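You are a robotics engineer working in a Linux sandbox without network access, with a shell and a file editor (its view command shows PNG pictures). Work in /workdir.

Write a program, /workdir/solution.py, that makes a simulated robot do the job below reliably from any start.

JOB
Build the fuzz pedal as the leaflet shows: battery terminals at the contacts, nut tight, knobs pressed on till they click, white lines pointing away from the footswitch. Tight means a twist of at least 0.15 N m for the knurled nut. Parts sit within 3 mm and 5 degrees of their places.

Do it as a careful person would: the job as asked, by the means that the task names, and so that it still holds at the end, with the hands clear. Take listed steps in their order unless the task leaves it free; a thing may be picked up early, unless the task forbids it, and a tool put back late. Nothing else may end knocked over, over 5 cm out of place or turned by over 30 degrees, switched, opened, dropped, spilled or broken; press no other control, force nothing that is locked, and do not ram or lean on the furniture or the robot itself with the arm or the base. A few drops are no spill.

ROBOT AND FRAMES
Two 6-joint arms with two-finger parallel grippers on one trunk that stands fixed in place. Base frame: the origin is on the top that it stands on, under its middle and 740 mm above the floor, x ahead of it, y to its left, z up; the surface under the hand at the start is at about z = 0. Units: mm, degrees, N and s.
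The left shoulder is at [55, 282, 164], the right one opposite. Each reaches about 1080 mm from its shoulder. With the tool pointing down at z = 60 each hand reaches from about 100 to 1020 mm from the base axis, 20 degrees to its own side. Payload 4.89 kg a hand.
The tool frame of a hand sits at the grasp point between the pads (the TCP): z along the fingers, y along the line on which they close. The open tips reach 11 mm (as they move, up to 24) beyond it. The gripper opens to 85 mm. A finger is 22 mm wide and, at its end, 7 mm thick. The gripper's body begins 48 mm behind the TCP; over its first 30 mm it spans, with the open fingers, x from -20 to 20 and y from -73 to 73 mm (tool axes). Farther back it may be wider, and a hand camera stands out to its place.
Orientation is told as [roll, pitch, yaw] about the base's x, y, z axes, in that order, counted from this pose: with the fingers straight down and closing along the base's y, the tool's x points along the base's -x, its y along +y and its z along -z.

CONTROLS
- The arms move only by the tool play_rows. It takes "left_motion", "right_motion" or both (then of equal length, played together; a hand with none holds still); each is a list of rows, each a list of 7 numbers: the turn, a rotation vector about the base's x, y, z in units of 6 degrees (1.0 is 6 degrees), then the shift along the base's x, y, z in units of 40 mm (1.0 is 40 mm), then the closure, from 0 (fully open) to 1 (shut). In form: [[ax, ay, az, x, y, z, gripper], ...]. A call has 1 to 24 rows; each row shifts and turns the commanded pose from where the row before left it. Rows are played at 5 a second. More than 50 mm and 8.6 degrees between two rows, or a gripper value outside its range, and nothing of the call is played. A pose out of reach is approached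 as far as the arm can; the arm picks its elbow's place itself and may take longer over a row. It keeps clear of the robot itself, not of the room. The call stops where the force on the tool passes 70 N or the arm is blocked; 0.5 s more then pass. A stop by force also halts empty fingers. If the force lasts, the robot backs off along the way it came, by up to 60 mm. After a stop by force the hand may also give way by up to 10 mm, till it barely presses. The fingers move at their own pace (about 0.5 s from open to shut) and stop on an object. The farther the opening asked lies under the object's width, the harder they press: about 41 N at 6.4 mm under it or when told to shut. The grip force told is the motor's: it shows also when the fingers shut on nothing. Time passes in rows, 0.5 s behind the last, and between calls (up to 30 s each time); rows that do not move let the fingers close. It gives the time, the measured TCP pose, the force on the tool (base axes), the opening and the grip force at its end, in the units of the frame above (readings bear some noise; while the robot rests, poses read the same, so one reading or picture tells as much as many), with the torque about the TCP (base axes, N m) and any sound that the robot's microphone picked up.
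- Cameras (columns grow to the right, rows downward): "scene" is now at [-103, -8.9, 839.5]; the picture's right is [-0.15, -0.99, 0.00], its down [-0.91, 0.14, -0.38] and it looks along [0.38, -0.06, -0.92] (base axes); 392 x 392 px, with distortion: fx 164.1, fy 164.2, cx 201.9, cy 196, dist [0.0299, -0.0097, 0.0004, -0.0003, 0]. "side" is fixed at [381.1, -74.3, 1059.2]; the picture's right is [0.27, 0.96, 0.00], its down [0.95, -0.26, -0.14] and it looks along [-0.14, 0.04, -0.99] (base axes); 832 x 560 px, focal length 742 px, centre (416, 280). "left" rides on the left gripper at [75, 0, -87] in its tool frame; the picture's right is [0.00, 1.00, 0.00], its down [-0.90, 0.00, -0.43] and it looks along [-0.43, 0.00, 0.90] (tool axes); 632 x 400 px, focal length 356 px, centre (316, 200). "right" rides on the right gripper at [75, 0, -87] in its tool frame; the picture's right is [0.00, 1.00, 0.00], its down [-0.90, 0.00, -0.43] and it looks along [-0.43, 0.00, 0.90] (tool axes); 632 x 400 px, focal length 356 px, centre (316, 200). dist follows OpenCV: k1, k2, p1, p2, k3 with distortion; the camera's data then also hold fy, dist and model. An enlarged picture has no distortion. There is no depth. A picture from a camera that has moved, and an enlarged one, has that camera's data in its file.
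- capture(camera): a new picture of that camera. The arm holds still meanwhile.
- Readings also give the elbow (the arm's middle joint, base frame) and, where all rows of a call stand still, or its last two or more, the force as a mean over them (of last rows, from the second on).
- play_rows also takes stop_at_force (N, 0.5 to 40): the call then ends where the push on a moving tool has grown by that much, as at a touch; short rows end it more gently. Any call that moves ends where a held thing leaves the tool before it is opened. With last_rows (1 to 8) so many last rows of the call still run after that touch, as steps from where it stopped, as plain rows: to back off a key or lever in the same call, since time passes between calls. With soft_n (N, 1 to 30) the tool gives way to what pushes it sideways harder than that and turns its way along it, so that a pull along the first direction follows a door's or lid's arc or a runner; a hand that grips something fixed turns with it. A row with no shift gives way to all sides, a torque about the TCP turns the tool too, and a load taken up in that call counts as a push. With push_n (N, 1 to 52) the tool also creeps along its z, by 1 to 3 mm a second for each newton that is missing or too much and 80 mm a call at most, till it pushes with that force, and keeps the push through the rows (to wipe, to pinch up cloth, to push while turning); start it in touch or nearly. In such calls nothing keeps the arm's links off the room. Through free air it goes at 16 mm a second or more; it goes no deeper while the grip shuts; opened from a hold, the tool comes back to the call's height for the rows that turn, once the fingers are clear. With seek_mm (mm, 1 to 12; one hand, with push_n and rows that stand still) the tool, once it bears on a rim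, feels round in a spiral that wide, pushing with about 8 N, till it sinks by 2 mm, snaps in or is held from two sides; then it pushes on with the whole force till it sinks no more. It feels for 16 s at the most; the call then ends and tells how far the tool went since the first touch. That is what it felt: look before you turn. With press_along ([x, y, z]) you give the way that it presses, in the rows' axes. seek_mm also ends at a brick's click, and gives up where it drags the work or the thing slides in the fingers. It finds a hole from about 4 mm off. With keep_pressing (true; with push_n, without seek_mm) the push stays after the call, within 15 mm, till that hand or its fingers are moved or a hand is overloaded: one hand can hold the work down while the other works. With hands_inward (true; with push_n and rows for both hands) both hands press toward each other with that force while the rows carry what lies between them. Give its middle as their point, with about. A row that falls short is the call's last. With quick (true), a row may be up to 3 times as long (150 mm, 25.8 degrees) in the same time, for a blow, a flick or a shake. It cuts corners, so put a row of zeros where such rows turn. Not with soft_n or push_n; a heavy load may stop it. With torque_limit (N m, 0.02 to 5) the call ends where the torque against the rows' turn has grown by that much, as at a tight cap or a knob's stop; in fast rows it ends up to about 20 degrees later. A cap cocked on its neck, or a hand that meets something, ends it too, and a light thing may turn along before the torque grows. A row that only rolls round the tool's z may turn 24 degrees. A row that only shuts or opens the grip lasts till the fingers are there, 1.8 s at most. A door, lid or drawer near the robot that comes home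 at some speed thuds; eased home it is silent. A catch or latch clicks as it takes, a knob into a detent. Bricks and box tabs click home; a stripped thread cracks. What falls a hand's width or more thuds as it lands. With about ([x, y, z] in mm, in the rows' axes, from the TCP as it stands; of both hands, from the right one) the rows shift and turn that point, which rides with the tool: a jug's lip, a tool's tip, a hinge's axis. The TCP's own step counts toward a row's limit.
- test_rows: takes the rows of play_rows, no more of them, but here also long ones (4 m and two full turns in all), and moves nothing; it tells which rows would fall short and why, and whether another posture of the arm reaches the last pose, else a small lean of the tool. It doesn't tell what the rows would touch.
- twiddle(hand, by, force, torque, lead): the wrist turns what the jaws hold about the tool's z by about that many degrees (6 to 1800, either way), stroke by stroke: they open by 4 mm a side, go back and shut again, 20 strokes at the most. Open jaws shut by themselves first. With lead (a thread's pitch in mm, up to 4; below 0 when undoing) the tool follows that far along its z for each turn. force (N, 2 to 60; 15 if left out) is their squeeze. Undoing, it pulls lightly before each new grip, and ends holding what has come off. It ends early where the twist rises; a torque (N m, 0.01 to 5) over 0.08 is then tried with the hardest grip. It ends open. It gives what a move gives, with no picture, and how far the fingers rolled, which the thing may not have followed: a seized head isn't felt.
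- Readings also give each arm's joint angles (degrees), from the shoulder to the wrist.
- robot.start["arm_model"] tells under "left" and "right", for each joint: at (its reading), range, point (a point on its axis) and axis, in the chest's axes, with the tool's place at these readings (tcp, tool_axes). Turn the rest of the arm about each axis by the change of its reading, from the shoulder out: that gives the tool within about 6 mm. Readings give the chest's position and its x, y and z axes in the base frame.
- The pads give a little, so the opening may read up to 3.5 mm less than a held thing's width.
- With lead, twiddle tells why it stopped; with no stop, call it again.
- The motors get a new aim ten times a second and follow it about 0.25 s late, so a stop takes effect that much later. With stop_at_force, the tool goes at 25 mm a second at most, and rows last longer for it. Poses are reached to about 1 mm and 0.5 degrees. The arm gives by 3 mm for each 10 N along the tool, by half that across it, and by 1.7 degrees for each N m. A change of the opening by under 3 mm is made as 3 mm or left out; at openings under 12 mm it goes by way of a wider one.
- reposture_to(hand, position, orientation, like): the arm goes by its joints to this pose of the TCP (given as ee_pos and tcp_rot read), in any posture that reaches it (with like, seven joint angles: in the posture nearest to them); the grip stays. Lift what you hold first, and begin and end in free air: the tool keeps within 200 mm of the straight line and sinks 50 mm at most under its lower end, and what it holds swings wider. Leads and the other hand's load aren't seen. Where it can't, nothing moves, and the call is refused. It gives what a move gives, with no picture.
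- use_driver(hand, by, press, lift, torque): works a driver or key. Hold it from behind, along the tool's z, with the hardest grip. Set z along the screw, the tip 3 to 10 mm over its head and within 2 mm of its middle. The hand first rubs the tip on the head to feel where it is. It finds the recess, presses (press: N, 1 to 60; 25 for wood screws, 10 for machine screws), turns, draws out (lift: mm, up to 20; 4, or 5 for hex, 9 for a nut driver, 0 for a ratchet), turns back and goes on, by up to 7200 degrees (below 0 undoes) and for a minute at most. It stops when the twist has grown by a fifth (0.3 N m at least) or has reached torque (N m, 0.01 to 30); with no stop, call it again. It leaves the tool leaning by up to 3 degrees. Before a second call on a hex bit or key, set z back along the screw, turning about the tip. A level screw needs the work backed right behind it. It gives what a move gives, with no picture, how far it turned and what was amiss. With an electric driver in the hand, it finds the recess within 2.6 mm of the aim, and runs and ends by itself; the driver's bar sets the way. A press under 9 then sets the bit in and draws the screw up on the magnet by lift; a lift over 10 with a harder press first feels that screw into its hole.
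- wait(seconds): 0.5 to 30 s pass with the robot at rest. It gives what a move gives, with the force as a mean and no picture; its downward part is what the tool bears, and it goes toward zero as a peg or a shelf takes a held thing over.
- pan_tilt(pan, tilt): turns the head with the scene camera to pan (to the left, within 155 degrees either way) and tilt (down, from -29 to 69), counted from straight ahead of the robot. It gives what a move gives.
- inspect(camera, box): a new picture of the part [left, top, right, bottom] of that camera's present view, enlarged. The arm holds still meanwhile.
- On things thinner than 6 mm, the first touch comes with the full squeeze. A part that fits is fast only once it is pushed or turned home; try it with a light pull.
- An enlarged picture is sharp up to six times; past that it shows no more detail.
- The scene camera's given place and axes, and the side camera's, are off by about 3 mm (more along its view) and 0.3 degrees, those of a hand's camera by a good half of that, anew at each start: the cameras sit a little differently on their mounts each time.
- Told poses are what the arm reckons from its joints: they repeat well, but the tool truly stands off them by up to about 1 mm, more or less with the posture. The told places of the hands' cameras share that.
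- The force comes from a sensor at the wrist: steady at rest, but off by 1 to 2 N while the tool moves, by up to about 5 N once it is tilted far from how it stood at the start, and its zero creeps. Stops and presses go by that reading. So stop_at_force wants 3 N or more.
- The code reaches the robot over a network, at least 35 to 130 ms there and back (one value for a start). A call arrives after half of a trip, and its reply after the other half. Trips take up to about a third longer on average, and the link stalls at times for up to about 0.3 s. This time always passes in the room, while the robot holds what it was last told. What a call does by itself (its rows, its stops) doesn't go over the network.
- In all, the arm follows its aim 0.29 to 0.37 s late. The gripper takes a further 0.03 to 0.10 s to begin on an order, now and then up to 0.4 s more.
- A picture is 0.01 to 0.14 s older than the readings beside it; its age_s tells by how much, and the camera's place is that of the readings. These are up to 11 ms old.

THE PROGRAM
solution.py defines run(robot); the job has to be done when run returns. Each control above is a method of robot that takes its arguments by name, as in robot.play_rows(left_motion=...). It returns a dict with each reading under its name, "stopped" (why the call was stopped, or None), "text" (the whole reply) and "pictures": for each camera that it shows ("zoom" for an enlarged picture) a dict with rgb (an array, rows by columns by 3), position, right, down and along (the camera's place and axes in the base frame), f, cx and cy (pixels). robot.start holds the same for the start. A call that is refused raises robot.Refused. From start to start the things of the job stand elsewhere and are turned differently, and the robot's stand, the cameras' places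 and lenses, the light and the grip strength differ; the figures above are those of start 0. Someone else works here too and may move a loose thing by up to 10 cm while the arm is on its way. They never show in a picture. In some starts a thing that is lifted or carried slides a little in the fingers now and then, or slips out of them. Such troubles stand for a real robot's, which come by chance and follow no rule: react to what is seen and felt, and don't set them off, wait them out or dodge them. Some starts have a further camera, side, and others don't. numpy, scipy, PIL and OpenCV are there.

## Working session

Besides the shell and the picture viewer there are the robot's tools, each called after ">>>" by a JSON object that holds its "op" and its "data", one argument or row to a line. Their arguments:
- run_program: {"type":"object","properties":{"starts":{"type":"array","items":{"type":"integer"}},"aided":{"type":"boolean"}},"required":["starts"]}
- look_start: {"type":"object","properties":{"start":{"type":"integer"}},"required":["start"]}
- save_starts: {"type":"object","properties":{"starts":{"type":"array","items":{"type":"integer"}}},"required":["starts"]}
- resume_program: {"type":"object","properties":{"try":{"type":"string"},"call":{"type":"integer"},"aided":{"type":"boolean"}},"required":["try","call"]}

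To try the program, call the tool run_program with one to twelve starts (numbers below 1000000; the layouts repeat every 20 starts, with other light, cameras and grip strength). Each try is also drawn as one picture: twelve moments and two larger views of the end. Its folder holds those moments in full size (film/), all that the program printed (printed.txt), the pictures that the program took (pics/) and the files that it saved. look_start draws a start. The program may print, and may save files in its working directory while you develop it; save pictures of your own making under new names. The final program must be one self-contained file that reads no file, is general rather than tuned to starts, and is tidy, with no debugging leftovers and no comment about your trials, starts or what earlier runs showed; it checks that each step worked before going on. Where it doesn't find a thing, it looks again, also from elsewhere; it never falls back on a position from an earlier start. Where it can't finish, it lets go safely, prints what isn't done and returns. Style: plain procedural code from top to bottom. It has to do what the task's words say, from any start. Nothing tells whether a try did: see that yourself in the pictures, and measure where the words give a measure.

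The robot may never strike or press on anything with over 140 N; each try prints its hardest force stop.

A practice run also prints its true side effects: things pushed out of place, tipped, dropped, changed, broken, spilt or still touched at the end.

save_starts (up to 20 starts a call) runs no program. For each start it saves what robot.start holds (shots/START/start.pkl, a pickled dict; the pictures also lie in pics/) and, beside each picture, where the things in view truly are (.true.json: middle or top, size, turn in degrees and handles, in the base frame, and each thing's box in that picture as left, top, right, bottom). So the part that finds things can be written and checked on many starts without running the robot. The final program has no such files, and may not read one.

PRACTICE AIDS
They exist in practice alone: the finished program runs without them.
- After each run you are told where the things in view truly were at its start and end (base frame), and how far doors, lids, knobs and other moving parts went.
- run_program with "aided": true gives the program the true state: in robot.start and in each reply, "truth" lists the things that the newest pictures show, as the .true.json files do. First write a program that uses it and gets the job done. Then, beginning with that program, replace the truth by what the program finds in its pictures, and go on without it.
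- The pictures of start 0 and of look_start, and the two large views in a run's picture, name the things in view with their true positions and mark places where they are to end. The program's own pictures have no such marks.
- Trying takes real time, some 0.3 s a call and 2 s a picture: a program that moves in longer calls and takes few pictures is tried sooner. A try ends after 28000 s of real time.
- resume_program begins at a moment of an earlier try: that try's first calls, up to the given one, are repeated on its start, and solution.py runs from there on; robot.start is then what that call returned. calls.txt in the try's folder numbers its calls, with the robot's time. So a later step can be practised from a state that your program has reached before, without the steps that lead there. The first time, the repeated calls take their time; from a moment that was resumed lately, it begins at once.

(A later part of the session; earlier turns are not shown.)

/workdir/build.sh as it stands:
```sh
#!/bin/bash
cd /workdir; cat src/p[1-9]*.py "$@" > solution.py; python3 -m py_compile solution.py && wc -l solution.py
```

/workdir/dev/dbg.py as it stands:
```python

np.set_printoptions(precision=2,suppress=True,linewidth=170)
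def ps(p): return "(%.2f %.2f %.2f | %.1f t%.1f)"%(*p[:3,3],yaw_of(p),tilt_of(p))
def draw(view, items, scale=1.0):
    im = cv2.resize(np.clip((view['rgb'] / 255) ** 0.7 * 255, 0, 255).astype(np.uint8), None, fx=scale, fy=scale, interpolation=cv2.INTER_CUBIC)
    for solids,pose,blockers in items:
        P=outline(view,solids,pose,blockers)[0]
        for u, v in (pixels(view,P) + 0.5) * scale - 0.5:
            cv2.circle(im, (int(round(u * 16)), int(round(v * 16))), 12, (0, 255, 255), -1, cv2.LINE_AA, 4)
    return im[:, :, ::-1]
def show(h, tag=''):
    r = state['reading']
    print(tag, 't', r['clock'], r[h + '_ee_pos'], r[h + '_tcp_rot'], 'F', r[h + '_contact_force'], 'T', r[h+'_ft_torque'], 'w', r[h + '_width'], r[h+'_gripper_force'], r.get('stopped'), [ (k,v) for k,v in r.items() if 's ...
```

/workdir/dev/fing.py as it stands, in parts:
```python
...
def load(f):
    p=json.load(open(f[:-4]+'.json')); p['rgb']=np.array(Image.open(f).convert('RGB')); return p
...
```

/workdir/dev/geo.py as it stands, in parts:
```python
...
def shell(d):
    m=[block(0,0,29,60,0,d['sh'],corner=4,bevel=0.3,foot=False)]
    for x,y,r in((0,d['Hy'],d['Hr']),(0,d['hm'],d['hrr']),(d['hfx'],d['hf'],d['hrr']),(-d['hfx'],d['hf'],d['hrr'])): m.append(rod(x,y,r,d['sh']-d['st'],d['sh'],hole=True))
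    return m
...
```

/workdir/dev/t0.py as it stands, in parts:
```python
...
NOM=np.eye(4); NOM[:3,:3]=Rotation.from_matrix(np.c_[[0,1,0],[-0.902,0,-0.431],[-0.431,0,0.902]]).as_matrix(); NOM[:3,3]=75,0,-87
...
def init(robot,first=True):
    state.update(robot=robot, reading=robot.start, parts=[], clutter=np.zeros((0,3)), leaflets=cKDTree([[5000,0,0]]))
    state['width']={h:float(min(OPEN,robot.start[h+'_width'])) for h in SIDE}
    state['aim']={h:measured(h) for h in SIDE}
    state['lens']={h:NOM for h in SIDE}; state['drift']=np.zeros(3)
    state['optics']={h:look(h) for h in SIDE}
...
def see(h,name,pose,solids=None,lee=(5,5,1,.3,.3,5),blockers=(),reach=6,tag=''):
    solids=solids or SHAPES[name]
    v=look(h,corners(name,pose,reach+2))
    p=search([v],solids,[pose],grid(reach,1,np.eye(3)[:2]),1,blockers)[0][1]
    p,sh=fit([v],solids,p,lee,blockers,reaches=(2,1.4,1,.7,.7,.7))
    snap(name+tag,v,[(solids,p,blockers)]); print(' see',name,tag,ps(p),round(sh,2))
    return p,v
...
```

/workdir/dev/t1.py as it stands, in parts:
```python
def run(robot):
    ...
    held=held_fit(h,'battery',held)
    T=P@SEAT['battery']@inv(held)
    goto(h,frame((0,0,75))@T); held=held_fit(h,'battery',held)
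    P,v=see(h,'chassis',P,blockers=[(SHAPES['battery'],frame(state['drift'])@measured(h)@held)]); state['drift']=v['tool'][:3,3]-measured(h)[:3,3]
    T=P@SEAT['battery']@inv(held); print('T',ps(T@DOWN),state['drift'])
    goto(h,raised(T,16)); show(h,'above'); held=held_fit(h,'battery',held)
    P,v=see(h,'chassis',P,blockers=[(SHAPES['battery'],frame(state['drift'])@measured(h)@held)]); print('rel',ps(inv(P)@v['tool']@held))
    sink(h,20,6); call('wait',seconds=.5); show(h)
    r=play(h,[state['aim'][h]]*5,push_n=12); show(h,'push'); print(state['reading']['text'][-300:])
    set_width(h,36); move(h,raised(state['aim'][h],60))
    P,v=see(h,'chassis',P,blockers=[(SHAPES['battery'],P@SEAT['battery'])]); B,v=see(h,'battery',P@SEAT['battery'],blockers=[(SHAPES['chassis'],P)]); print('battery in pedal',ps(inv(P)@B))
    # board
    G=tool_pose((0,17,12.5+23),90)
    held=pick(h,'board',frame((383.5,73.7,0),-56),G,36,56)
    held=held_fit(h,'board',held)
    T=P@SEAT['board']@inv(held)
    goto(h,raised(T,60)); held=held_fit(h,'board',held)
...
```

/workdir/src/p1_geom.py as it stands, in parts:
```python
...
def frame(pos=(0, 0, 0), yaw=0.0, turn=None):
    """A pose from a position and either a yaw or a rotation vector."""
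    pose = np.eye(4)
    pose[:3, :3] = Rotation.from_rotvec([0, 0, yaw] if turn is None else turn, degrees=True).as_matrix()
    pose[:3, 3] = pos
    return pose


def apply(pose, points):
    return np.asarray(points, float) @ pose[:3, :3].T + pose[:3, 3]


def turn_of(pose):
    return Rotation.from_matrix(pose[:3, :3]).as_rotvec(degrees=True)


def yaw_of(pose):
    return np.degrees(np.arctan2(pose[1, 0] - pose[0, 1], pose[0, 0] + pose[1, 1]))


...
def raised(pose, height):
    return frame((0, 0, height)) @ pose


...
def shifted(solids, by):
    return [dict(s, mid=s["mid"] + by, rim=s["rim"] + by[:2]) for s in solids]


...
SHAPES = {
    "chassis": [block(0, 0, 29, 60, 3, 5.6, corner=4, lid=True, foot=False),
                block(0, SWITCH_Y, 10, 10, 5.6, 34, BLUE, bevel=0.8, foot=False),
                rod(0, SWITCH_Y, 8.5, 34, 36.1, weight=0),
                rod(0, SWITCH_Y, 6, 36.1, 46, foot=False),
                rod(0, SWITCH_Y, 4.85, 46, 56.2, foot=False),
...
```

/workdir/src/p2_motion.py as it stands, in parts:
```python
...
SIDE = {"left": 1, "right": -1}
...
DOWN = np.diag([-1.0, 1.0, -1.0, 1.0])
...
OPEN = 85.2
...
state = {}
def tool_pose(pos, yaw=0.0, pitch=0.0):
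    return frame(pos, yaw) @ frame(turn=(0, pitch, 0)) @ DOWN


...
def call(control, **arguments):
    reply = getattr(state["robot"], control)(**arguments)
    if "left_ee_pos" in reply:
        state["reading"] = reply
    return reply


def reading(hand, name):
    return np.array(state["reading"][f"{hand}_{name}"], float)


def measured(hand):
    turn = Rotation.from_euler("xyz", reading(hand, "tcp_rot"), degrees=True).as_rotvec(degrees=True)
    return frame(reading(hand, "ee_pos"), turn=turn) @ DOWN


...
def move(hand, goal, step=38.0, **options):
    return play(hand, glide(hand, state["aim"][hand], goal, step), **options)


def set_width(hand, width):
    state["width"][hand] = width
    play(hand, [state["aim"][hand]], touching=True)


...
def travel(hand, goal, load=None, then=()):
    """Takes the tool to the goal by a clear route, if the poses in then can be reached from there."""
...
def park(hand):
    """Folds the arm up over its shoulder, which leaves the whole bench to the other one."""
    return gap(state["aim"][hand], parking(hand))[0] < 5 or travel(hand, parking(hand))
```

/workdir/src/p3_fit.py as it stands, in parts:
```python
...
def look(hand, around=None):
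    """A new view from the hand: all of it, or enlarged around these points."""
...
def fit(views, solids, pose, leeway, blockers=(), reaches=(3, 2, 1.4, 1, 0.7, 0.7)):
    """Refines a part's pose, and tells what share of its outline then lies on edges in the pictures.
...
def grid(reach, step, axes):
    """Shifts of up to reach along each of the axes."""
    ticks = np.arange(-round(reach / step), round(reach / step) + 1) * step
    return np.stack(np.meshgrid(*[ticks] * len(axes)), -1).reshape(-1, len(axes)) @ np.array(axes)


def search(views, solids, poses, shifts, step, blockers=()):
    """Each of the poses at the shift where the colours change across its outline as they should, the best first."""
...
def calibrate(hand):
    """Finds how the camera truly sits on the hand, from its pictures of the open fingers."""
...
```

View /workdir/pics/m.png

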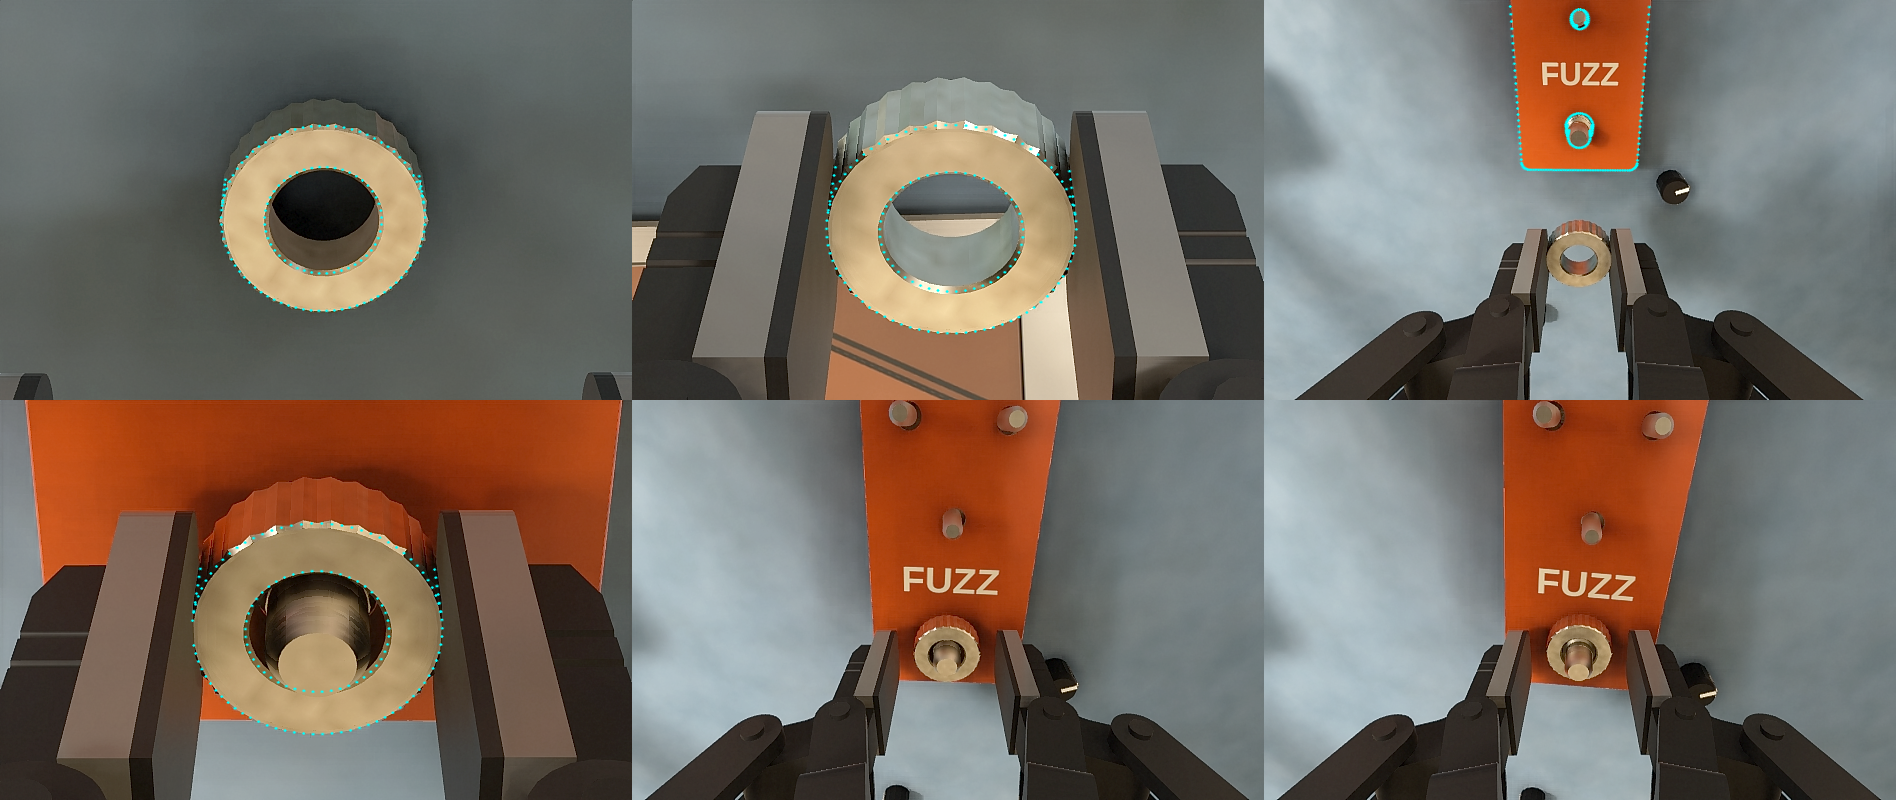

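```bash
cd /workdir && cat > dev/off.py <<'E'
import pickle,sys,glob,json
for f in sorted(glob.glob('src/p[1-3]*.py'))+['dev/dbg.py']: exec(open(f).read())
E
cat > dev/n1.py <<'E'
exec(open('dev/off.py').read())
PED=shifted(SHAPES['shell'],np.array([0,0,5.6]))+SHAPES['chassis'][4:6]+shifted(SHAPES['board'][6:12],np.array([0,21,24.6]))
P=frame((278,-35.5,-0.4),-11.3)
for i in (8,9,10):
    v,_=pickle.load(open('runs/009_start0/%02d_tw.pkl'%i,'rb'))
    P=search([v],PED,[P@frame(yaw=a) for a in range(-6,7)],grid(5,1,np.eye(3)[:2]),1)[0][1]
    P,sh=fit([v],PED,P,(3,3,.2,.1,.1,3))
    N=search([v],SHAPES['nut'],[P@frame((0,-38,41))],grid(5,.5,np.eye(3)[2:]),1)[0][1]
    N,s2=fit([v],SHAPES['nut'],N,(.02,.02,3,.02,.02,1),reaches=(1,.7,.7))
    print(ps(P),sh,ps(inv(P)@N),s2)
E
python3 dev/n1.py; cat runs/009_start0/calls.txt | tail -14
cat > dev/t3.py <<'E'

def txt(): 
    t=state['reading']['text']; print('   >>',' | '.join(l for l in t.split('\n') if not l.startswith(('left_','right_','chest','head','clock','left joints'))))
def run(robot):
    init(robot); h='left'
    state['lens'][h]=frame((73.8,.42,-87.62))@frame(turn=turn_of(NOM))@frame(turn=(0,0,.09))
    P=frame((278.1,-35.8,-0.4),-11.4)
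    PED=shifted(SHAPES['shell'],np.array([0,0,5.6]))+SHAPES['chassis'][4:6]+shifted(SHAPES['board'][6:12],np.array([0,21,24.6]))
    SHAPES['ped']=PED
    state['width'][h]=16
    show(h,'start')
    def roll(by,step,**kw):
        a=state['aim'][h]; n=int(abs(by)/step+.999)
        r=call('play_rows',left_motion=[[0,0,by/n/6,0,0,0,1-state['width'][h]/OPEN]]*n,**kw); state['aim'][h]=measured(h); show(h,'roll %d'%by); txt(); return r
    def open_back(to):
        set_width(h,33); roll(to-yaw_of(measured(h)@DOWN),23)
    set_width(h,33); roll(200,23)
    for i in range(9):
        set_width(h,16); show(h,'shut')
        r=roll(-280,15,push_n=15,torque_limit=0.25)
        if r['stopped']: break
        set_width(h,33); roll(280,23)
    call('wait',seconds=.5); show(h)
    set_width(h,33)
    move(h,raised(state['aim'][h],40)); move(h,tool_pose(apply(P,(0,-20,120)),-101))
    P,v=see(h,'ped',P)
E
./build.sh dev/dbg.py dev/t0.py dev/t3.py
```

```text
(278.25 -35.14 -0.33 | -13.0 t0.0) 0.7052631578947368 (-0.01 -38.00 41.49 | 0.0 t0.0) 0.55
(278.77 -35.67 -0.36 | -12.7 t0.1) 0.7647716178231545 (-0.01 -38.00 39.59 | 0.0 t0.0) 0.4036353859518256
(277.65 -35.29 -0.42 | -15.3 t0.1) 0.7329412092387058 (-0.01 -38.00 38.25 | 0.0 t0.0) 0.44145192950963974
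107 126.4 s inspect
108 127.4 s play_rows
109 128.3 s play_rows
110 133.0 s play_rows
111 134.1 s wait
112 134.1 s inspect
113 135.9 s play_rows
114 135.9 s inspect
115 185.8 s twiddle
116 185.9 s inspect
117 237.6 s twiddle
118 237.7 s inspect
119 288.0 s twiddle
120 288.1 s inspect
689 solution.py
```

>>> {"op": "resume_program", "data": {
  "try": "009_start0",
  "call": 113
}}

```text
start 0: the program ran to its end; ended at 163 s after 15 calls; force stops 0; side effects: none; picture: runs/010_start0/film.png
truly, at the start (base frame, mm): pedal chassis middle [277.0, -37.0, 29.0], turned -11.0 degrees; block battery middle [227.0, 186.0, 9.0], turned 108.0 degrees; circuit board middle [384.0, 74.0, 15.0], turned -56.0 degrees; pedal shell middle [137.0, 34.0, 16.0], turned -29.0 degrees; knurled nut middle [404.0, 171.0, 5.0], turned 60.0 degrees; pointer knob middle [108.0, -238.0, 8.0], turned 43.0 degrees; pointer knob middle [210.0, -210.0, 8.0], turned 67.0 degrees; pointer knob middle [317.0, -127.0, 8.0], turned -83.0 degrees; pedal leaflet middle [564.0, -8.0, 133.0], turned -89.0 degrees; pickup leaflet middle [577.0, 610.0, 133.0], turned -90.0 degrees; pickup cover middle [328.0, 420.0, 10.0], turned -87.0 degrees; steel pole middle [243.0, 360.0, 17.0], turned -90.0 degrees; steel pole middle [243.0, 390.0, 17.0], turned -90.0 degrees
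truly, at the end (base frame, mm): pedal chassis middle [280.0, -35.0, 29.0], turned -14.0 degrees; circuit board middle [284.0, -15.0, 40.0], turned -14.0 degrees; pedal shell middle [280.0, -35.0, 22.0], turned -12.0 degrees; knurled nut middle [271.0, -72.0, 48.0], turned 32.0 degrees; pointer knob middle [108.0, -238.0, 8.0], turned 43.0 degrees; pointer knob middle [210.0, -210.0, 8.0], turned 67.0 degrees; pointer knob middle [317.0, -127.0, 8.0], turned -83.0 degrees; board rest middle [253.0, 95.0, 8.0], turned -90.0 degrees; pedal leaflet middle [564.0, -8.0, 133.0], turned -89.0 degrees; steel pole middle [243.0, 360.0, 17.0], turned -90.0 degrees
start t 135.9 [270.3, -72.1, 70.2] [0.0, 0.0, -101.0] F [-0.9, 0.6, 5.1] T [0.15, 0.04, 0.02] w 24.1 40.4 None []
roll 200 t 140.0 [270.1, -72.1, 68.2] [0.2, -0.1, 99.0] F [-0.3, -0.5, -0.4] T [0.07, -0.04, 0.01] w 32.8 0.1 None []
   >> 
shut t 141.8 [270.3, -72.1, 68.3] [0.1, -0.1, 99.0] F [-0.3, -0.3, -0.3] T [0.03, -0.07, 0.01] w 23.7 40.2 None []
roll -280 t 146.3 [270.7, -72.2, 66.9] [0.0, -0.2, 179.0] F [-2.2, 2.9, 15.1] T [0.13, 0.11, 0.04] w 23.1 39.6 None []
   >> 
roll 280 t 151.2 [270.4, -72.4, 61.7] [0.0, 0.0, 99.2] F [0.1, -0.5, 2.5] T [0.06, -0.04, -0.03] w 33.5 0.0 None []
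   >> 
shut t 153.1 [270.3, -72.4, 62.4] [0.0, 0.0, 99.0] F [-0.5, -0.2, 2.8] T [0.03, -0.04, 0.02] w 23.7 38.7 None []
roll -280 t 154.2 [270.6, -72.4, 62.4] [0.0, 0.0, 88.8] F [0.5, -0.3, 1.6] T [0.07, 0.08, -0.01] w 23.7 38.8 stopped in row 3 (left hand): the torque grew by the amount asked; the commanded pose is now the measured one []
   >> stopped in row 3 (left hand): the torque grew by the amount asked; the commanded pose is now the measured one
 t 155.2 [270.6, -72.5, 62.4] [0.0, 0.0, 89.2] F [-0.1, 0.4, 0.0] T [0.06, 0.04, 0.01] w 23.7 38.5 None []
 see ped  (279.24 -35.10 -0.31 | -12.1 t0.2) 0.79
```

```bash
cd /workdir && cat > dev/t3.py <<'E'

def txt(): 
    t=state['reading']['text']; t=' | '.join(l for l in t.split('\n') if not l.startswith(('left_','right_','chest','head','clock','left joints','stopped')))
    if t: print('   >>',t)
def run(robot):
    init(robot); h='left'
    state['lens'][h]=frame((73.8,.42,-87.62))@frame(turn=turn_of(NOM))@frame(turn=(0,0,.09))
    P=frame((278.1,-35.8,-0.4),-11.4)
    PED=shifted(SHAPES['shell'],np.array([0,0,5.6]))+SHAPES['chassis'][4:6]+shifted(SHAPES['board'][6:12],np.array([0,21,24.6]))
    SHAPES['ped']=PED
    state['width'][h]=16
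    def roll(by,step,still=0,**kw):
        g=1-state['width'][h]/OPEN; n=int(abs(by)/step+.999)
        r=call('play_rows',left_motion=[[0]*6+[g]]*still+[[0,0,by/n/6,0,0,0,g]]*n,**kw); state['aim'][h]=measured(h)
        if kw: show(h,'roll %d'%by); txt()
        return r
    def relief():
        f=reading(h,'contact_force')[2]; call('play_rows',left_motion=[[0,0,0,0,0,0.4*max(f,0)/40,1-state['width'][h]/OPEN]]); set_width(h,33); state['aim'][h]=measured(h)
    relief(); xy=measured(h)[:2,3]
    for i in range(10):
        roll((99-yaw_of(measured(h)@DOWN))%360,23)
        move(h,tool_pose((*xy,38.2+3+23.7),99))
        set_width(h,16)
        r=roll(-280,14,3,push_n=15,torque_limit=0.1)
        if r['stopped']: break
        relief()
    for k in range(14):
        g=1-state['width'][h]/OPEN
        r=call('play_rows',left_motion=[[0]*6+[g]]*3+[[0,0,-2/6,0,0,0,g]]*2+[[0]*6+[g]]*4,push_n=20); show(h,'step'); txt()
        if abs(r['left_ft_torque'][2])>0.4: break
    relief()
    move(h,raised(state['aim'][h],40)); move(h,tool_pose(apply(P,(0,0,120)),-101))
    P,v=see(h,'ped',P)
E
./build.sh dev/dbg.py dev/t0.py dev/t3.py
```

```text
696 solution.py
```

>>> {"op": "resume_program", "data": {
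  "try": "009_start0",
  "call": 113
}}

```text
start 0: the program ran to its end; ended at 217 s after 39 calls; force stops 0; side effects: none; picture: runs/011_start0/film.png
truly, at the start (base frame, mm): pedal chassis middle [277.0, -37.0, 29.0], turned -11.0 degrees; block battery middle [227.0, 186.0, 9.0], turned 108.0 degrees; circuit board middle [384.0, 74.0, 15.0], turned -56.0 degrees; pedal shell middle [137.0, 34.0, 16.0], turned -29.0 degrees; knurled nut middle [404.0, 171.0, 5.0], turned 60.0 degrees; pointer knob middle [108.0, -238.0, 8.0], turned 43.0 degrees; pointer knob middle [210.0, -210.0, 8.0], turned 67.0 degrees; pointer knob middle [317.0, -127.0, 8.0], turned -83.0 degrees; pedal leaflet middle [564.0, -8.0, 133.0], turned -89.0 degrees; pickup leaflet middle [577.0, 610.0, 133.0], turned -90.0 degrees; pickup cover middle [328.0, 420.0, 10.0], turned -87.0 degrees; steel pole middle [243.0, 360.0, 17.0], turned -90.0 degrees; steel pole middle [243.0, 390.0, 17.0], turned -90.0 degrees
truly, at the end (base frame, mm): pedal chassis middle [279.0, -36.0, 29.0], turned -11.0 degrees; circuit board middle [283.0, -15.0, 40.0], turned -11.0 degrees; pedal shell middle [280.0, -35.0, 22.0], turned -12.0 degrees; knurled nut middle [271.0, -73.0, 47.0], turned -140.0 degrees; pointer knob middle [108.0, -238.0, 8.0], turned 43.0 degrees; pointer knob middle [210.0, -210.0, 8.0], turned 67.0 degrees; pointer knob middle [317.0, -127.0, 8.0], turned -83.0 degrees; board rest middle [253.0, 95.0, 8.0], turned -90.0 degrees; pedal leaflet middle [564.0, -8.0, 133.0], turned -89.0 degrees; steel pole middle [243.0, 360.0, 17.0], turned -90.0 degrees; steel pole middle [243.0, 390.0, 17.0], turned -90.0 degrees; steel pole middle [203.0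, 390.0, 17.0], turned -90.0 degrees
roll -280 t 149.0 [270.3, -72.3, 63.6] [0.0, 0.0, 179.1] F [-2.7, 3.3, 15.0] T [0.16, 0.07, 0.04] w 23.1 39.2 None []
roll -280 t 163.7 [270.7, -72.6, 63.1] [0.0, 0.2, 179.4] F [0.2, 3.0, 14.9] T [0.09, 0.07, 0.02] w 23.7 39.2 None []
roll -280 t 176.2 [270.7, -72.0, 62.6] [0.0, -0.1, -106.1] F [0.2, -0.6, 0.6] T [0.14, -0.02, 0.0] w 23.7 38.2 stopped in row 19 (left hand): the torque grew by the amount asked; the commanded pose is now the measured one []
step t 178.7 [270.8, -72.1, 62.5] [0.0, -0.1, -109.7] F [-3.4, 4.8, 20.6] T [0.16, 0.11, 0.06] w 23.7 38.9 None []
step t 181.2 [270.9, -72.3, 62.5] [0.0, -0.1, -113.9] F [-3.3, 4.5, 20.6] T [0.18, 0.1, 0.07] w 23.7 38.5 None []
step t 183.7 [271.0, -72.4, 62.4] [0.0, -0.1, -118.0] F [-3.3, 4.4, 20.9] T [0.19, 0.12, 0.08] w 23.7 38.1 None []
step t 186.2 [271.0, -72.5, 62.4] [0.0, -0.1, -121.9] F [-3.1, 4.7, 20.5] T [0.18, 0.16, 0.07] w 23.7 38.3 None []
step t 188.8 [271.3, -72.9, 62.4] [0.0, -0.1, -125.7] F [-3.4, 4.3, 20.6] T [0.21, 0.09, 0.09] w 23.7 39.0 None []
step t 191.3 [271.3, -72.9, 62.4] [0.1, -0.1, -129.8] F [-0.5, 0.4, 19.5] T [0.24, 0.18, 0.1] w 23.7 38.3 None []
step t 193.8 [271.3, -72.9, 62.4] [0.1, -0.1, -133.7] F [-0.6, 0.3, 19.5] T [0.24, 0.15, 0.12] w 23.7 38.3 None []
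step t 196.3 [271.3, -72.9, 62.4] [0.1, -0.1, -137.6] F [-0.7, 0.2, 19.6] T [0.26, 0.13, 0.13] w 23.7 38.7 None []
step t 198.8 [271.3, -73.0, 62.4] [0.1, -0.1, -141.8] F [-0.9, 0.1, 19.6] T [0.28, 0.11, 0.14] w 23.7 38.5 None []
step t 201.3 [271.3, -73.0, 62.4] [0.2, -0.1, -145.7] F [-0.7, 0.2, 19.7] T [0.25, 0.15, 0.13] w 23.7 38.6 None []
step t 203.8 [271.3, -73.0, 62.4] [0.2, -0.1, -149.6] F [-0.7, 0.1, 19.3] T [0.26, 0.15, 0.13] w 23.7 38.2 None []
step t 206.3 [271.2, -73.0, 62.4] [0.2, -0.1, -153.7] F [-0.5, 0.3, 19.8] T [0.23, 0.17, 0.19] w 23.7 38.3 None []
step t 208.8 [271.3, -73.0, 62.3] [0.2, -0.1, -157.5] F [-4.3, 1.0, 22.3] T [0.31, 0.13, 0.19] w 23.7 38.5 None []
step t 211.4 [271.2, -73.0, 62.3] [0.2, 0.0, -161.5] F [-1.0, 0.3, 19.6] T [0.24, 0.11, 0.19] w 23.7 38.3 None []
 see ped  (279.58 -35.39 -0.17 | -11.8 t0.4) 0.69
```

```bash
cd /workdir && python3 - <<'E'
s=open('dev/t3.py').read()
s=s.replace("38.2+3+23.7","38.2+4.5+23.7").replace("push_n=15,torque_limit=0.1","push_n=8,torque_limit=0.1").replace("        set_width(h,16)\n","        set_width(h,16); print(reading(h,'ee_pos'),reading(h,'contact_force'))\n")
s=s.replace("    for k in range(14):","    relief(); roll((99-yaw_of(measured(h)@DOWN))%360,23); move(h,tool_pose((*xy,38.2+4+23.7),99)); set_width(h,16); show(h,'regrip')\n    for k in range(12):")
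open('dev/t3.py','w').write(s)
E
./build.sh dev/dbg.py dev/t0.py dev/t3.py
```

```text
697 solution.py
```

>>> {"op": "resume_program", "data": {
  "try": "009_start0",
  "call": 113
}}

```text
start 0: the program ran to its end; ended at 292 s after 72 calls; force stops 0; side effects: none; picture: runs/012_start0/film.png
truly, at the start (base frame, mm): pedal chassis middle [277.0, -37.0, 29.0], turned -11.0 degrees; block battery middle [227.0, 186.0, 9.0], turned 108.0 degrees; circuit board middle [384.0, 74.0, 15.0], turned -56.0 degrees; pedal shell middle [137.0, 34.0, 16.0], turned -29.0 degrees; knurled nut middle [404.0, 171.0, 5.0], turned 60.0 degrees; pointer knob middle [108.0, -238.0, 8.0], turned 43.0 degrees; pointer knob middle [210.0, -210.0, 8.0], turned 67.0 degrees; pointer knob middle [317.0, -127.0, 8.0], turned -83.0 degrees; pedal leaflet middle [564.0, -8.0, 133.0], turned -89.0 degrees; pickup leaflet middle [577.0, 610.0, 133.0], turned -90.0 degrees; pickup cover middle [328.0, 420.0, 10.0], turned -87.0 degrees; steel pole middle [243.0, 360.0, 17.0], turned -90.0 degrees; steel pole middle [243.0, 390.0, 17.0], turned -90.0 degrees
truly, at the end (base frame, mm): pedal chassis middle [273.0, -34.0, 29.0], turned -4.0 degrees; circuit board middle [275.0, -13.0, 40.0], turned -4.0 degrees; pedal shell middle [274.0, -34.0, 22.0], turned -4.0 degrees; knurled nut middle [270.0, -72.0, 43.0], turned -78.0 degrees; pointer knob middle [108.0, -238.0, 8.0], turned 43.0 degrees; pointer knob middle [210.0, -210.0, 8.0], turned 67.0 degrees; pointer knob middle [317.0, -127.0, 8.0], turned -83.0 degrees; board rest middle [253.0, 95.0, 8.0], turned -90.0 degrees; pedal leaflet middle [564.0, -8.0, 133.0], turned -89.0 degrees;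 steel pole middle [243.0, 360.0, 17.0], turned -90.0 degrees; steel pole middle [243.0, 390.0, 17.0], turned -90.0 degrees; steel pole middle [203.0, 390.0, 17.0], turned -90.0 degrees
176.7 [270.3, -72.2, 65.2] [-0.1, 0.3, 179.2] F [1.3, 1.7, 9.7] T [0.11, 0.06, 0.05] w 23.7 39.9 None []
[270.2 -72.9  66.3] [-1.6 -0.9  0. ]
roll -280 t 190.4 [270.6, -72.7, 65.5] [0.0, -0.1, 179.0] F [-2.3, 2.0, 9.9] T [0.11, 0.1, 0.03] w 23.1 40.3 None []
[270.3 -72.5  66.3] [-0.2 -0.8  0. ]
roll -280 t 204.5 [270.3, -72.6, 65.3] [0.0, -0.3, 178.9] F [-1.7, -2.1, 7.0] T [0.16, 0.09, 0.02] w 24.1 40.3 None []
[270.2 -72.3  66.3] [ 0.7 -0.7 -0.3]
roll -280 t 217.2 [270.4, -72.4, 65.5] [-0.1, -0.1, 178.9] F [-1.5, 1.9, 7.4] T [0.02, 0.0, 0.04] w 23.7 39.5 None []
[270.2 -71.5  66.5] [-0.2 -0.5 -0.4]
roll -280 t 231.7 [269.5, -72.0, 65.3] [0.2, -0.2, 178.9] F [-4.5, -1.0, 7.6] T [0.18, 0.11, 0.04] w 23.1 40.2 None []
[270.4 -71.8  66.4] [ 0.6 -0.6 -0.4]
roll -280 t 244.2 [270.5, -72.1, 65.0] [0.1, 0.1, -109.9] F [0.6, -0.4, 1.1] T [0.18, 0.26, -0.11] w 23.1 39.4 stopped in row 20 (left hand): the torque grew by the amount asked; the commanded pose is now the measured one []
regrip t 253.7 [270.3, -72.1, 66.0] [0.0, 0.2, 98.8] F [0.2, -0.5, -0.2] T [0.06, 0.02, 0.03] w 23.1 39.9 None []
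step t 256.2 [270.4, -72.6, 64.7] [-0.1, 0.3, 94.9] F [-3.6, 4.6, 20.3] T [0.18, 0.1, 0.13] w 23.1 40.3 None []
step t 258.7 [270.4, -72.8, 64.4] [-0.1, 0.2, 91.0] F [-3.9, 0.9, 19.5] T [0.17, 0.12, 0.16] w 23.1 41.1 None []
step t 261.2 [270.7, -72.9, 63.5] [0.2, 0.3, 86.8] F [-4.3, 1.1, 19.5] T [0.13, 0.11, 0.18] w 23.7 40.3 None []
step t 263.7 [270.7, -72.8, 63.0] [0.1, 0.3, 83.0] F [-4.6, 1.2, 20.2] T [0.11, 0.09, 0.22] w 23.7 41.0 None []
step t 266.2 [270.7, -72.9, 62.5] [0.1, 0.3, 78.9] F [-3.7, 1.3, 19.6] T [0.13, 0.16, 0.14] w 23.7 40.4 None []
step t 268.7 [270.8, -73.0, 62.5] [0.1, 0.3, 75.0] F [-3.9, 1.4, 20.2] T [0.15, 0.19, 0.17] w 23.7 40.9 None []
step t 271.2 [271.0, -73.1, 62.3] [0.1, 0.3, 71.0] F [-4.2, 1.0, 20.5] T [0.22, 0.16, 0.19] w 23.7 40.9 None []
step t 273.8 [271.0, -73.1, 62.3] [0.0, 0.2, 67.0] F [-3.9, 1.6, 19.9] T [0.15, 0.15, 0.24] w 23.7 40.5 None []
step t 276.3 [271.0, -73.1, 62.3] [-0.1, 0.2, 63.2] F [-1.6, 1.3, 22.0] T [0.2, 0.13, 0.22] w 23.7 41.0 None []
step t 278.8 [271.0, -73.2, 62.3] [-0.1, 0.1, 59.0] F [-1.0, 0.7, 19.2] T [0.18, 0.17, 0.28] w 23.7 40.6 None []
step t 281.3 [270.9, -73.2, 62.3] [-0.1, 0.2, 55.3] F [-0.9, 0.6, 19.8] T [0.21, 0.14, 0.28] w 23.7 40.8 None []
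step t 283.8 [271.0, -73.2, 62.3] [-0.1, 0.2, 51.1] F [-3.6, 0.7, 19.8] T [0.27, 0.18, 0.26] w 23.7 40.4 None []
 see ped  (271.86 -35.39 -1.29 | -11.3 t0.1) 0.28
```

```bash
cd /workdir && grep -c "roll -280" runs/012_start0/printed.txt; python3 - <<'E'
s=open('dev/t3.py').read()
s=s.replace("    def relief():","""    def tr():
        t=call('capture',camera=h)['truth']; print('      ',[(q['name'][-5:],q['centre'],q['yaw']) for q in t if q['name'] in('pedal chassis','knurled nut')])
    def relief():""")
s=s.replace("; print(reading(h,'ee_pos'),reading(h,'contact_force'))","")
s=s.replace("        if r['stopped']: break\n        relief()","        tr()\n        if r['stopped']: break\n        relief()")
s=s.replace("show(h,'regrip')","show(h,'regrip'); tr()").replace("show(h,'step'); txt()","show(h,'step'); txt(); tr()").replace("range(12)","range(8)").replace("push_n=20","push_n=12")
open('dev/t3.py','w').write(s)
E
./build.sh dev/dbg.py dev/t0.py dev/t3.py
```

```text
8
700 solution.py
```

>>> {"op": "resume_program", "data": {
  "try": "009_start0",
  "call": 113,
  "aided": true
}}

```text
start 0: the program ran to its end; ended at 284 s after 85 calls; force stops 0; side effects: none; picture: runs/013_start0/film.png
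truly, at the start (base frame, mm): pedal chassis middle [277.0, -37.0, 29.0], turned -11.0 degrees; block battery middle [227.0, 186.0, 9.0], turned 108.0 degrees; circuit board middle [384.0, 74.0, 15.0], turned -56.0 degrees; pedal shell middle [137.0, 34.0, 16.0], turned -29.0 degrees; knurled nut middle [404.0, 171.0, 5.0], turned 60.0 degrees; pointer knob middle [108.0, -238.0, 8.0], turned 43.0 degrees; pointer knob middle [210.0, -210.0, 8.0], turned 67.0 degrees; pointer knob middle [317.0, -127.0, 8.0], turned -83.0 degrees; pedal leaflet middle [564.0, -8.0, 133.0], turned -89.0 degrees; pickup leaflet middle [577.0, 610.0, 133.0], turned -90.0 degrees; pickup cover middle [328.0, 420.0, 10.0], turned -87.0 degrees; steel pole middle [243.0, 360.0, 17.0], turned -90.0 degrees; steel pole middle [243.0, 390.0, 17.0], turned -90.0 degrees
truly, at the end (base frame, mm): pedal chassis middle [275.0, -37.0, 29.0], turned -7.0 degrees; circuit board middle [278.0, -16.0, 40.0], turned -8.0 degrees; pedal shell middle [276.0, -37.0, 22.0], turned -8.0 degrees; knurled nut middle [270.0, -75.0, 43.0], turned -61.0 degrees; pointer knob middle [108.0, -238.0, 8.0], turned 43.0 degrees; pointer knob middle [210.0, -210.0, 8.0], turned 67.0 degrees; pointer knob middle [317.0, -127.0, 8.0], turned -83.0 degrees; board rest middle [253.0, 95.0, 8.0], turned -90.0 degrees; pedal leaflet middle [564.0, -8.0, 133.0], turned -89.0 degrees; steel pole middle [243.0, 360.0, 17.0], turned -90.0 degrees; steel pole middle [243.0, 390.0, 17.0], turned -90.0 degrees; steel pole middle [203.0, 390.0, 17.0], turned -90.0 degrees
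1.4, 9.2] T [0.11, 0.04, 0.05] w 23.7 40.2 None []
       [('assis', [278.0, -35.0, 29.0], -11.0), ('d nut', [270.0, -73.0, 44.0], 82.0)]
roll -280 t 234.1 [269.9, -72.7, 66.3] [-0.2, -0.3, 179.1] F [-1.3, 2.0, 7.2] T [0.13, 0.05, 0.05] w 23.1 39.8 None []
       [('assis', [278.0, -35.0, 29.0], -11.0), ('d nut', [270.0, -73.0, 44.0], 163.0)]
roll -280 t 246.6 [270.8, -73.4, 65.4] [-0.1, -0.1, -106.8] F [0.6, 0.1, 0.1] T [0.1, -0.06, -0.03] w 23.1 39.2 stopped in row 20 (left hand): the torque grew by the amount asked; the commanded pose is now the measured one []
       [('assis', [274.0, -36.0, 29.0], -4.0), ('d nut', [271.0, -74.0, 43.0], -33.0)]
regrip t 254.3 [270.2, -71.7, 65.8] [0.0, 0.2, 98.9] F [0.8, -0.9, 0.0] T [0.11, -0.12, 0.03] w 23.7 39.9 None []
       [('assis', [274.0, -36.0, 29.0], -4.0), ('d nut', [271.0, -74.0, 43.0], -32.0)]
step t 256.8 [270.2, -71.7, 65.6] [0.2, 0.2, 95.3] F [-1.8, 2.7, 12.6] T [0.1, 0.07, 0.09] w 23.7 39.4 None []
       [('assis', [273.0, -36.0, 29.0], -5.0), ('d nut', [270.0, -74.0, 43.0], -36.0)]
step t 259.4 [270.4, -71.7, 65.5] [0.2, 0.3, 91.3] F [-1.7, 2.6, 13.0] T [0.13, 0.09, 0.11] w 23.7 40.3 None []
       [('assis', [274.0, -36.0, 29.0], -5.0), ('d nut', [271.0, -74.0, 43.0], -40.0)]
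step t 262.0 [270.6, -71.8, 65.5] [0.1, 0.1, 87.1] F [-1.1, 2.0, 12.2] T [0.13, 0.1, 0.11] w 23.7 40.2 None []
       [('assis', [274.0, -36.0, 29.0], -5.0), ('d nut', [271.0, -74.0, 43.0], -44.0)]
step t 264.5 [270.8, -72.2, 65.6] [0.1, 0.1, 83.3] F [-1.6, 2.4, 12.7] T [0.11, 0.06, 0.16] w 23.7 40.0 None []
       [('assis', [274.0, -36.0, 29.0], -5.0), ('d nut', [271.0, -74.0, 43.0], -48.0)]
step t 267.1 [270.8, -72.3, 65.6] [0.0, 0.1, 79.3] F [1.6, 1.7, 11.9] T [0.16, 0.1, 0.17] w 23.7 39.9 None []
       [('assis', [274.0, -36.0, 29.0], -5.0), ('d nut', [271.0, -74.0, 43.0], -52.0)]
step t 269.7 [270.9, -72.5, 65.5] [-0.2, 0.2, 75.2] F [1.3, 1.7, 12.4] T [0.17, 0.06, 0.21] w 23.7 40.4 None []
       [('assis', [274.0, -37.0, 29.0], -6.0), ('d nut', [271.0, -74.0, 43.0], -56.0)]
step t 272.2 [271.1, -72.9, 65.2] [-0.1, 0.2, 71.4] F [1.0, -1.1, 11.4] T [0.05, -0.02, 0.27] w 23.7 40.0 None []
       [('assis', [275.0, -37.0, 29.0], -7.0), ('d nut', [271.0, -75.0, 43.0], -59.0)]
step t 274.8 [271.2, -72.8, 64.9] [-0.2, 0.4, 67.3] F [0.2, -1.3, 11.3] T [0.06, -0.05, 0.25] w 23.7 40.5 None []
       [('assis', [275.0, -37.0, 29.0], -7.0), ('d nut', [271.0, -75.0, 43.0], -61.0)]
 see ped  (273.89 -37.02 -0.25 | -9.9 t0.1) 0.44
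```

```bash
cd /workdir
cat > dev/t4.py <<'E'

def run(robot):
    init(robot)
    r=call('play_rows',left_motion=[[0]*6+[1]]*6,right_motion=[[0]*6+[1]]*6); print('GRIP',r['left_gripper_force'],r['right_gripper_force'],r['left_width'])
    call('play_rows',left_motion=[[0]*7]*4,right_motion=[[0]*7]*4)
    state['aim']={h:measured(h) for h in SIDE}
    for h in SIDE:
        a=state['aim'][h]; move(h,raised(a,max(0,345-a[2,3])))
    park('right')
    for i,(x,y,p) in enumerate([(330,150,0),(240,150,25),(240,-190,25),(330,-190,0)]):
        travel('left',tool_pose((x,y,340),0,p))
        if i==0: print('CAL',calibrate('left'),state['lens']['left'][:3,3])
        v=look('left'); v['rgb']=v['rgb'].astype(np.uint8); del v['tone']; pickle.dump(v,open('sv%d.pkl'%i,'wb'))
E
./build.sh dev/dbg.py dev/t0.py dev/t4.py
```

```text
676 solution.py
```

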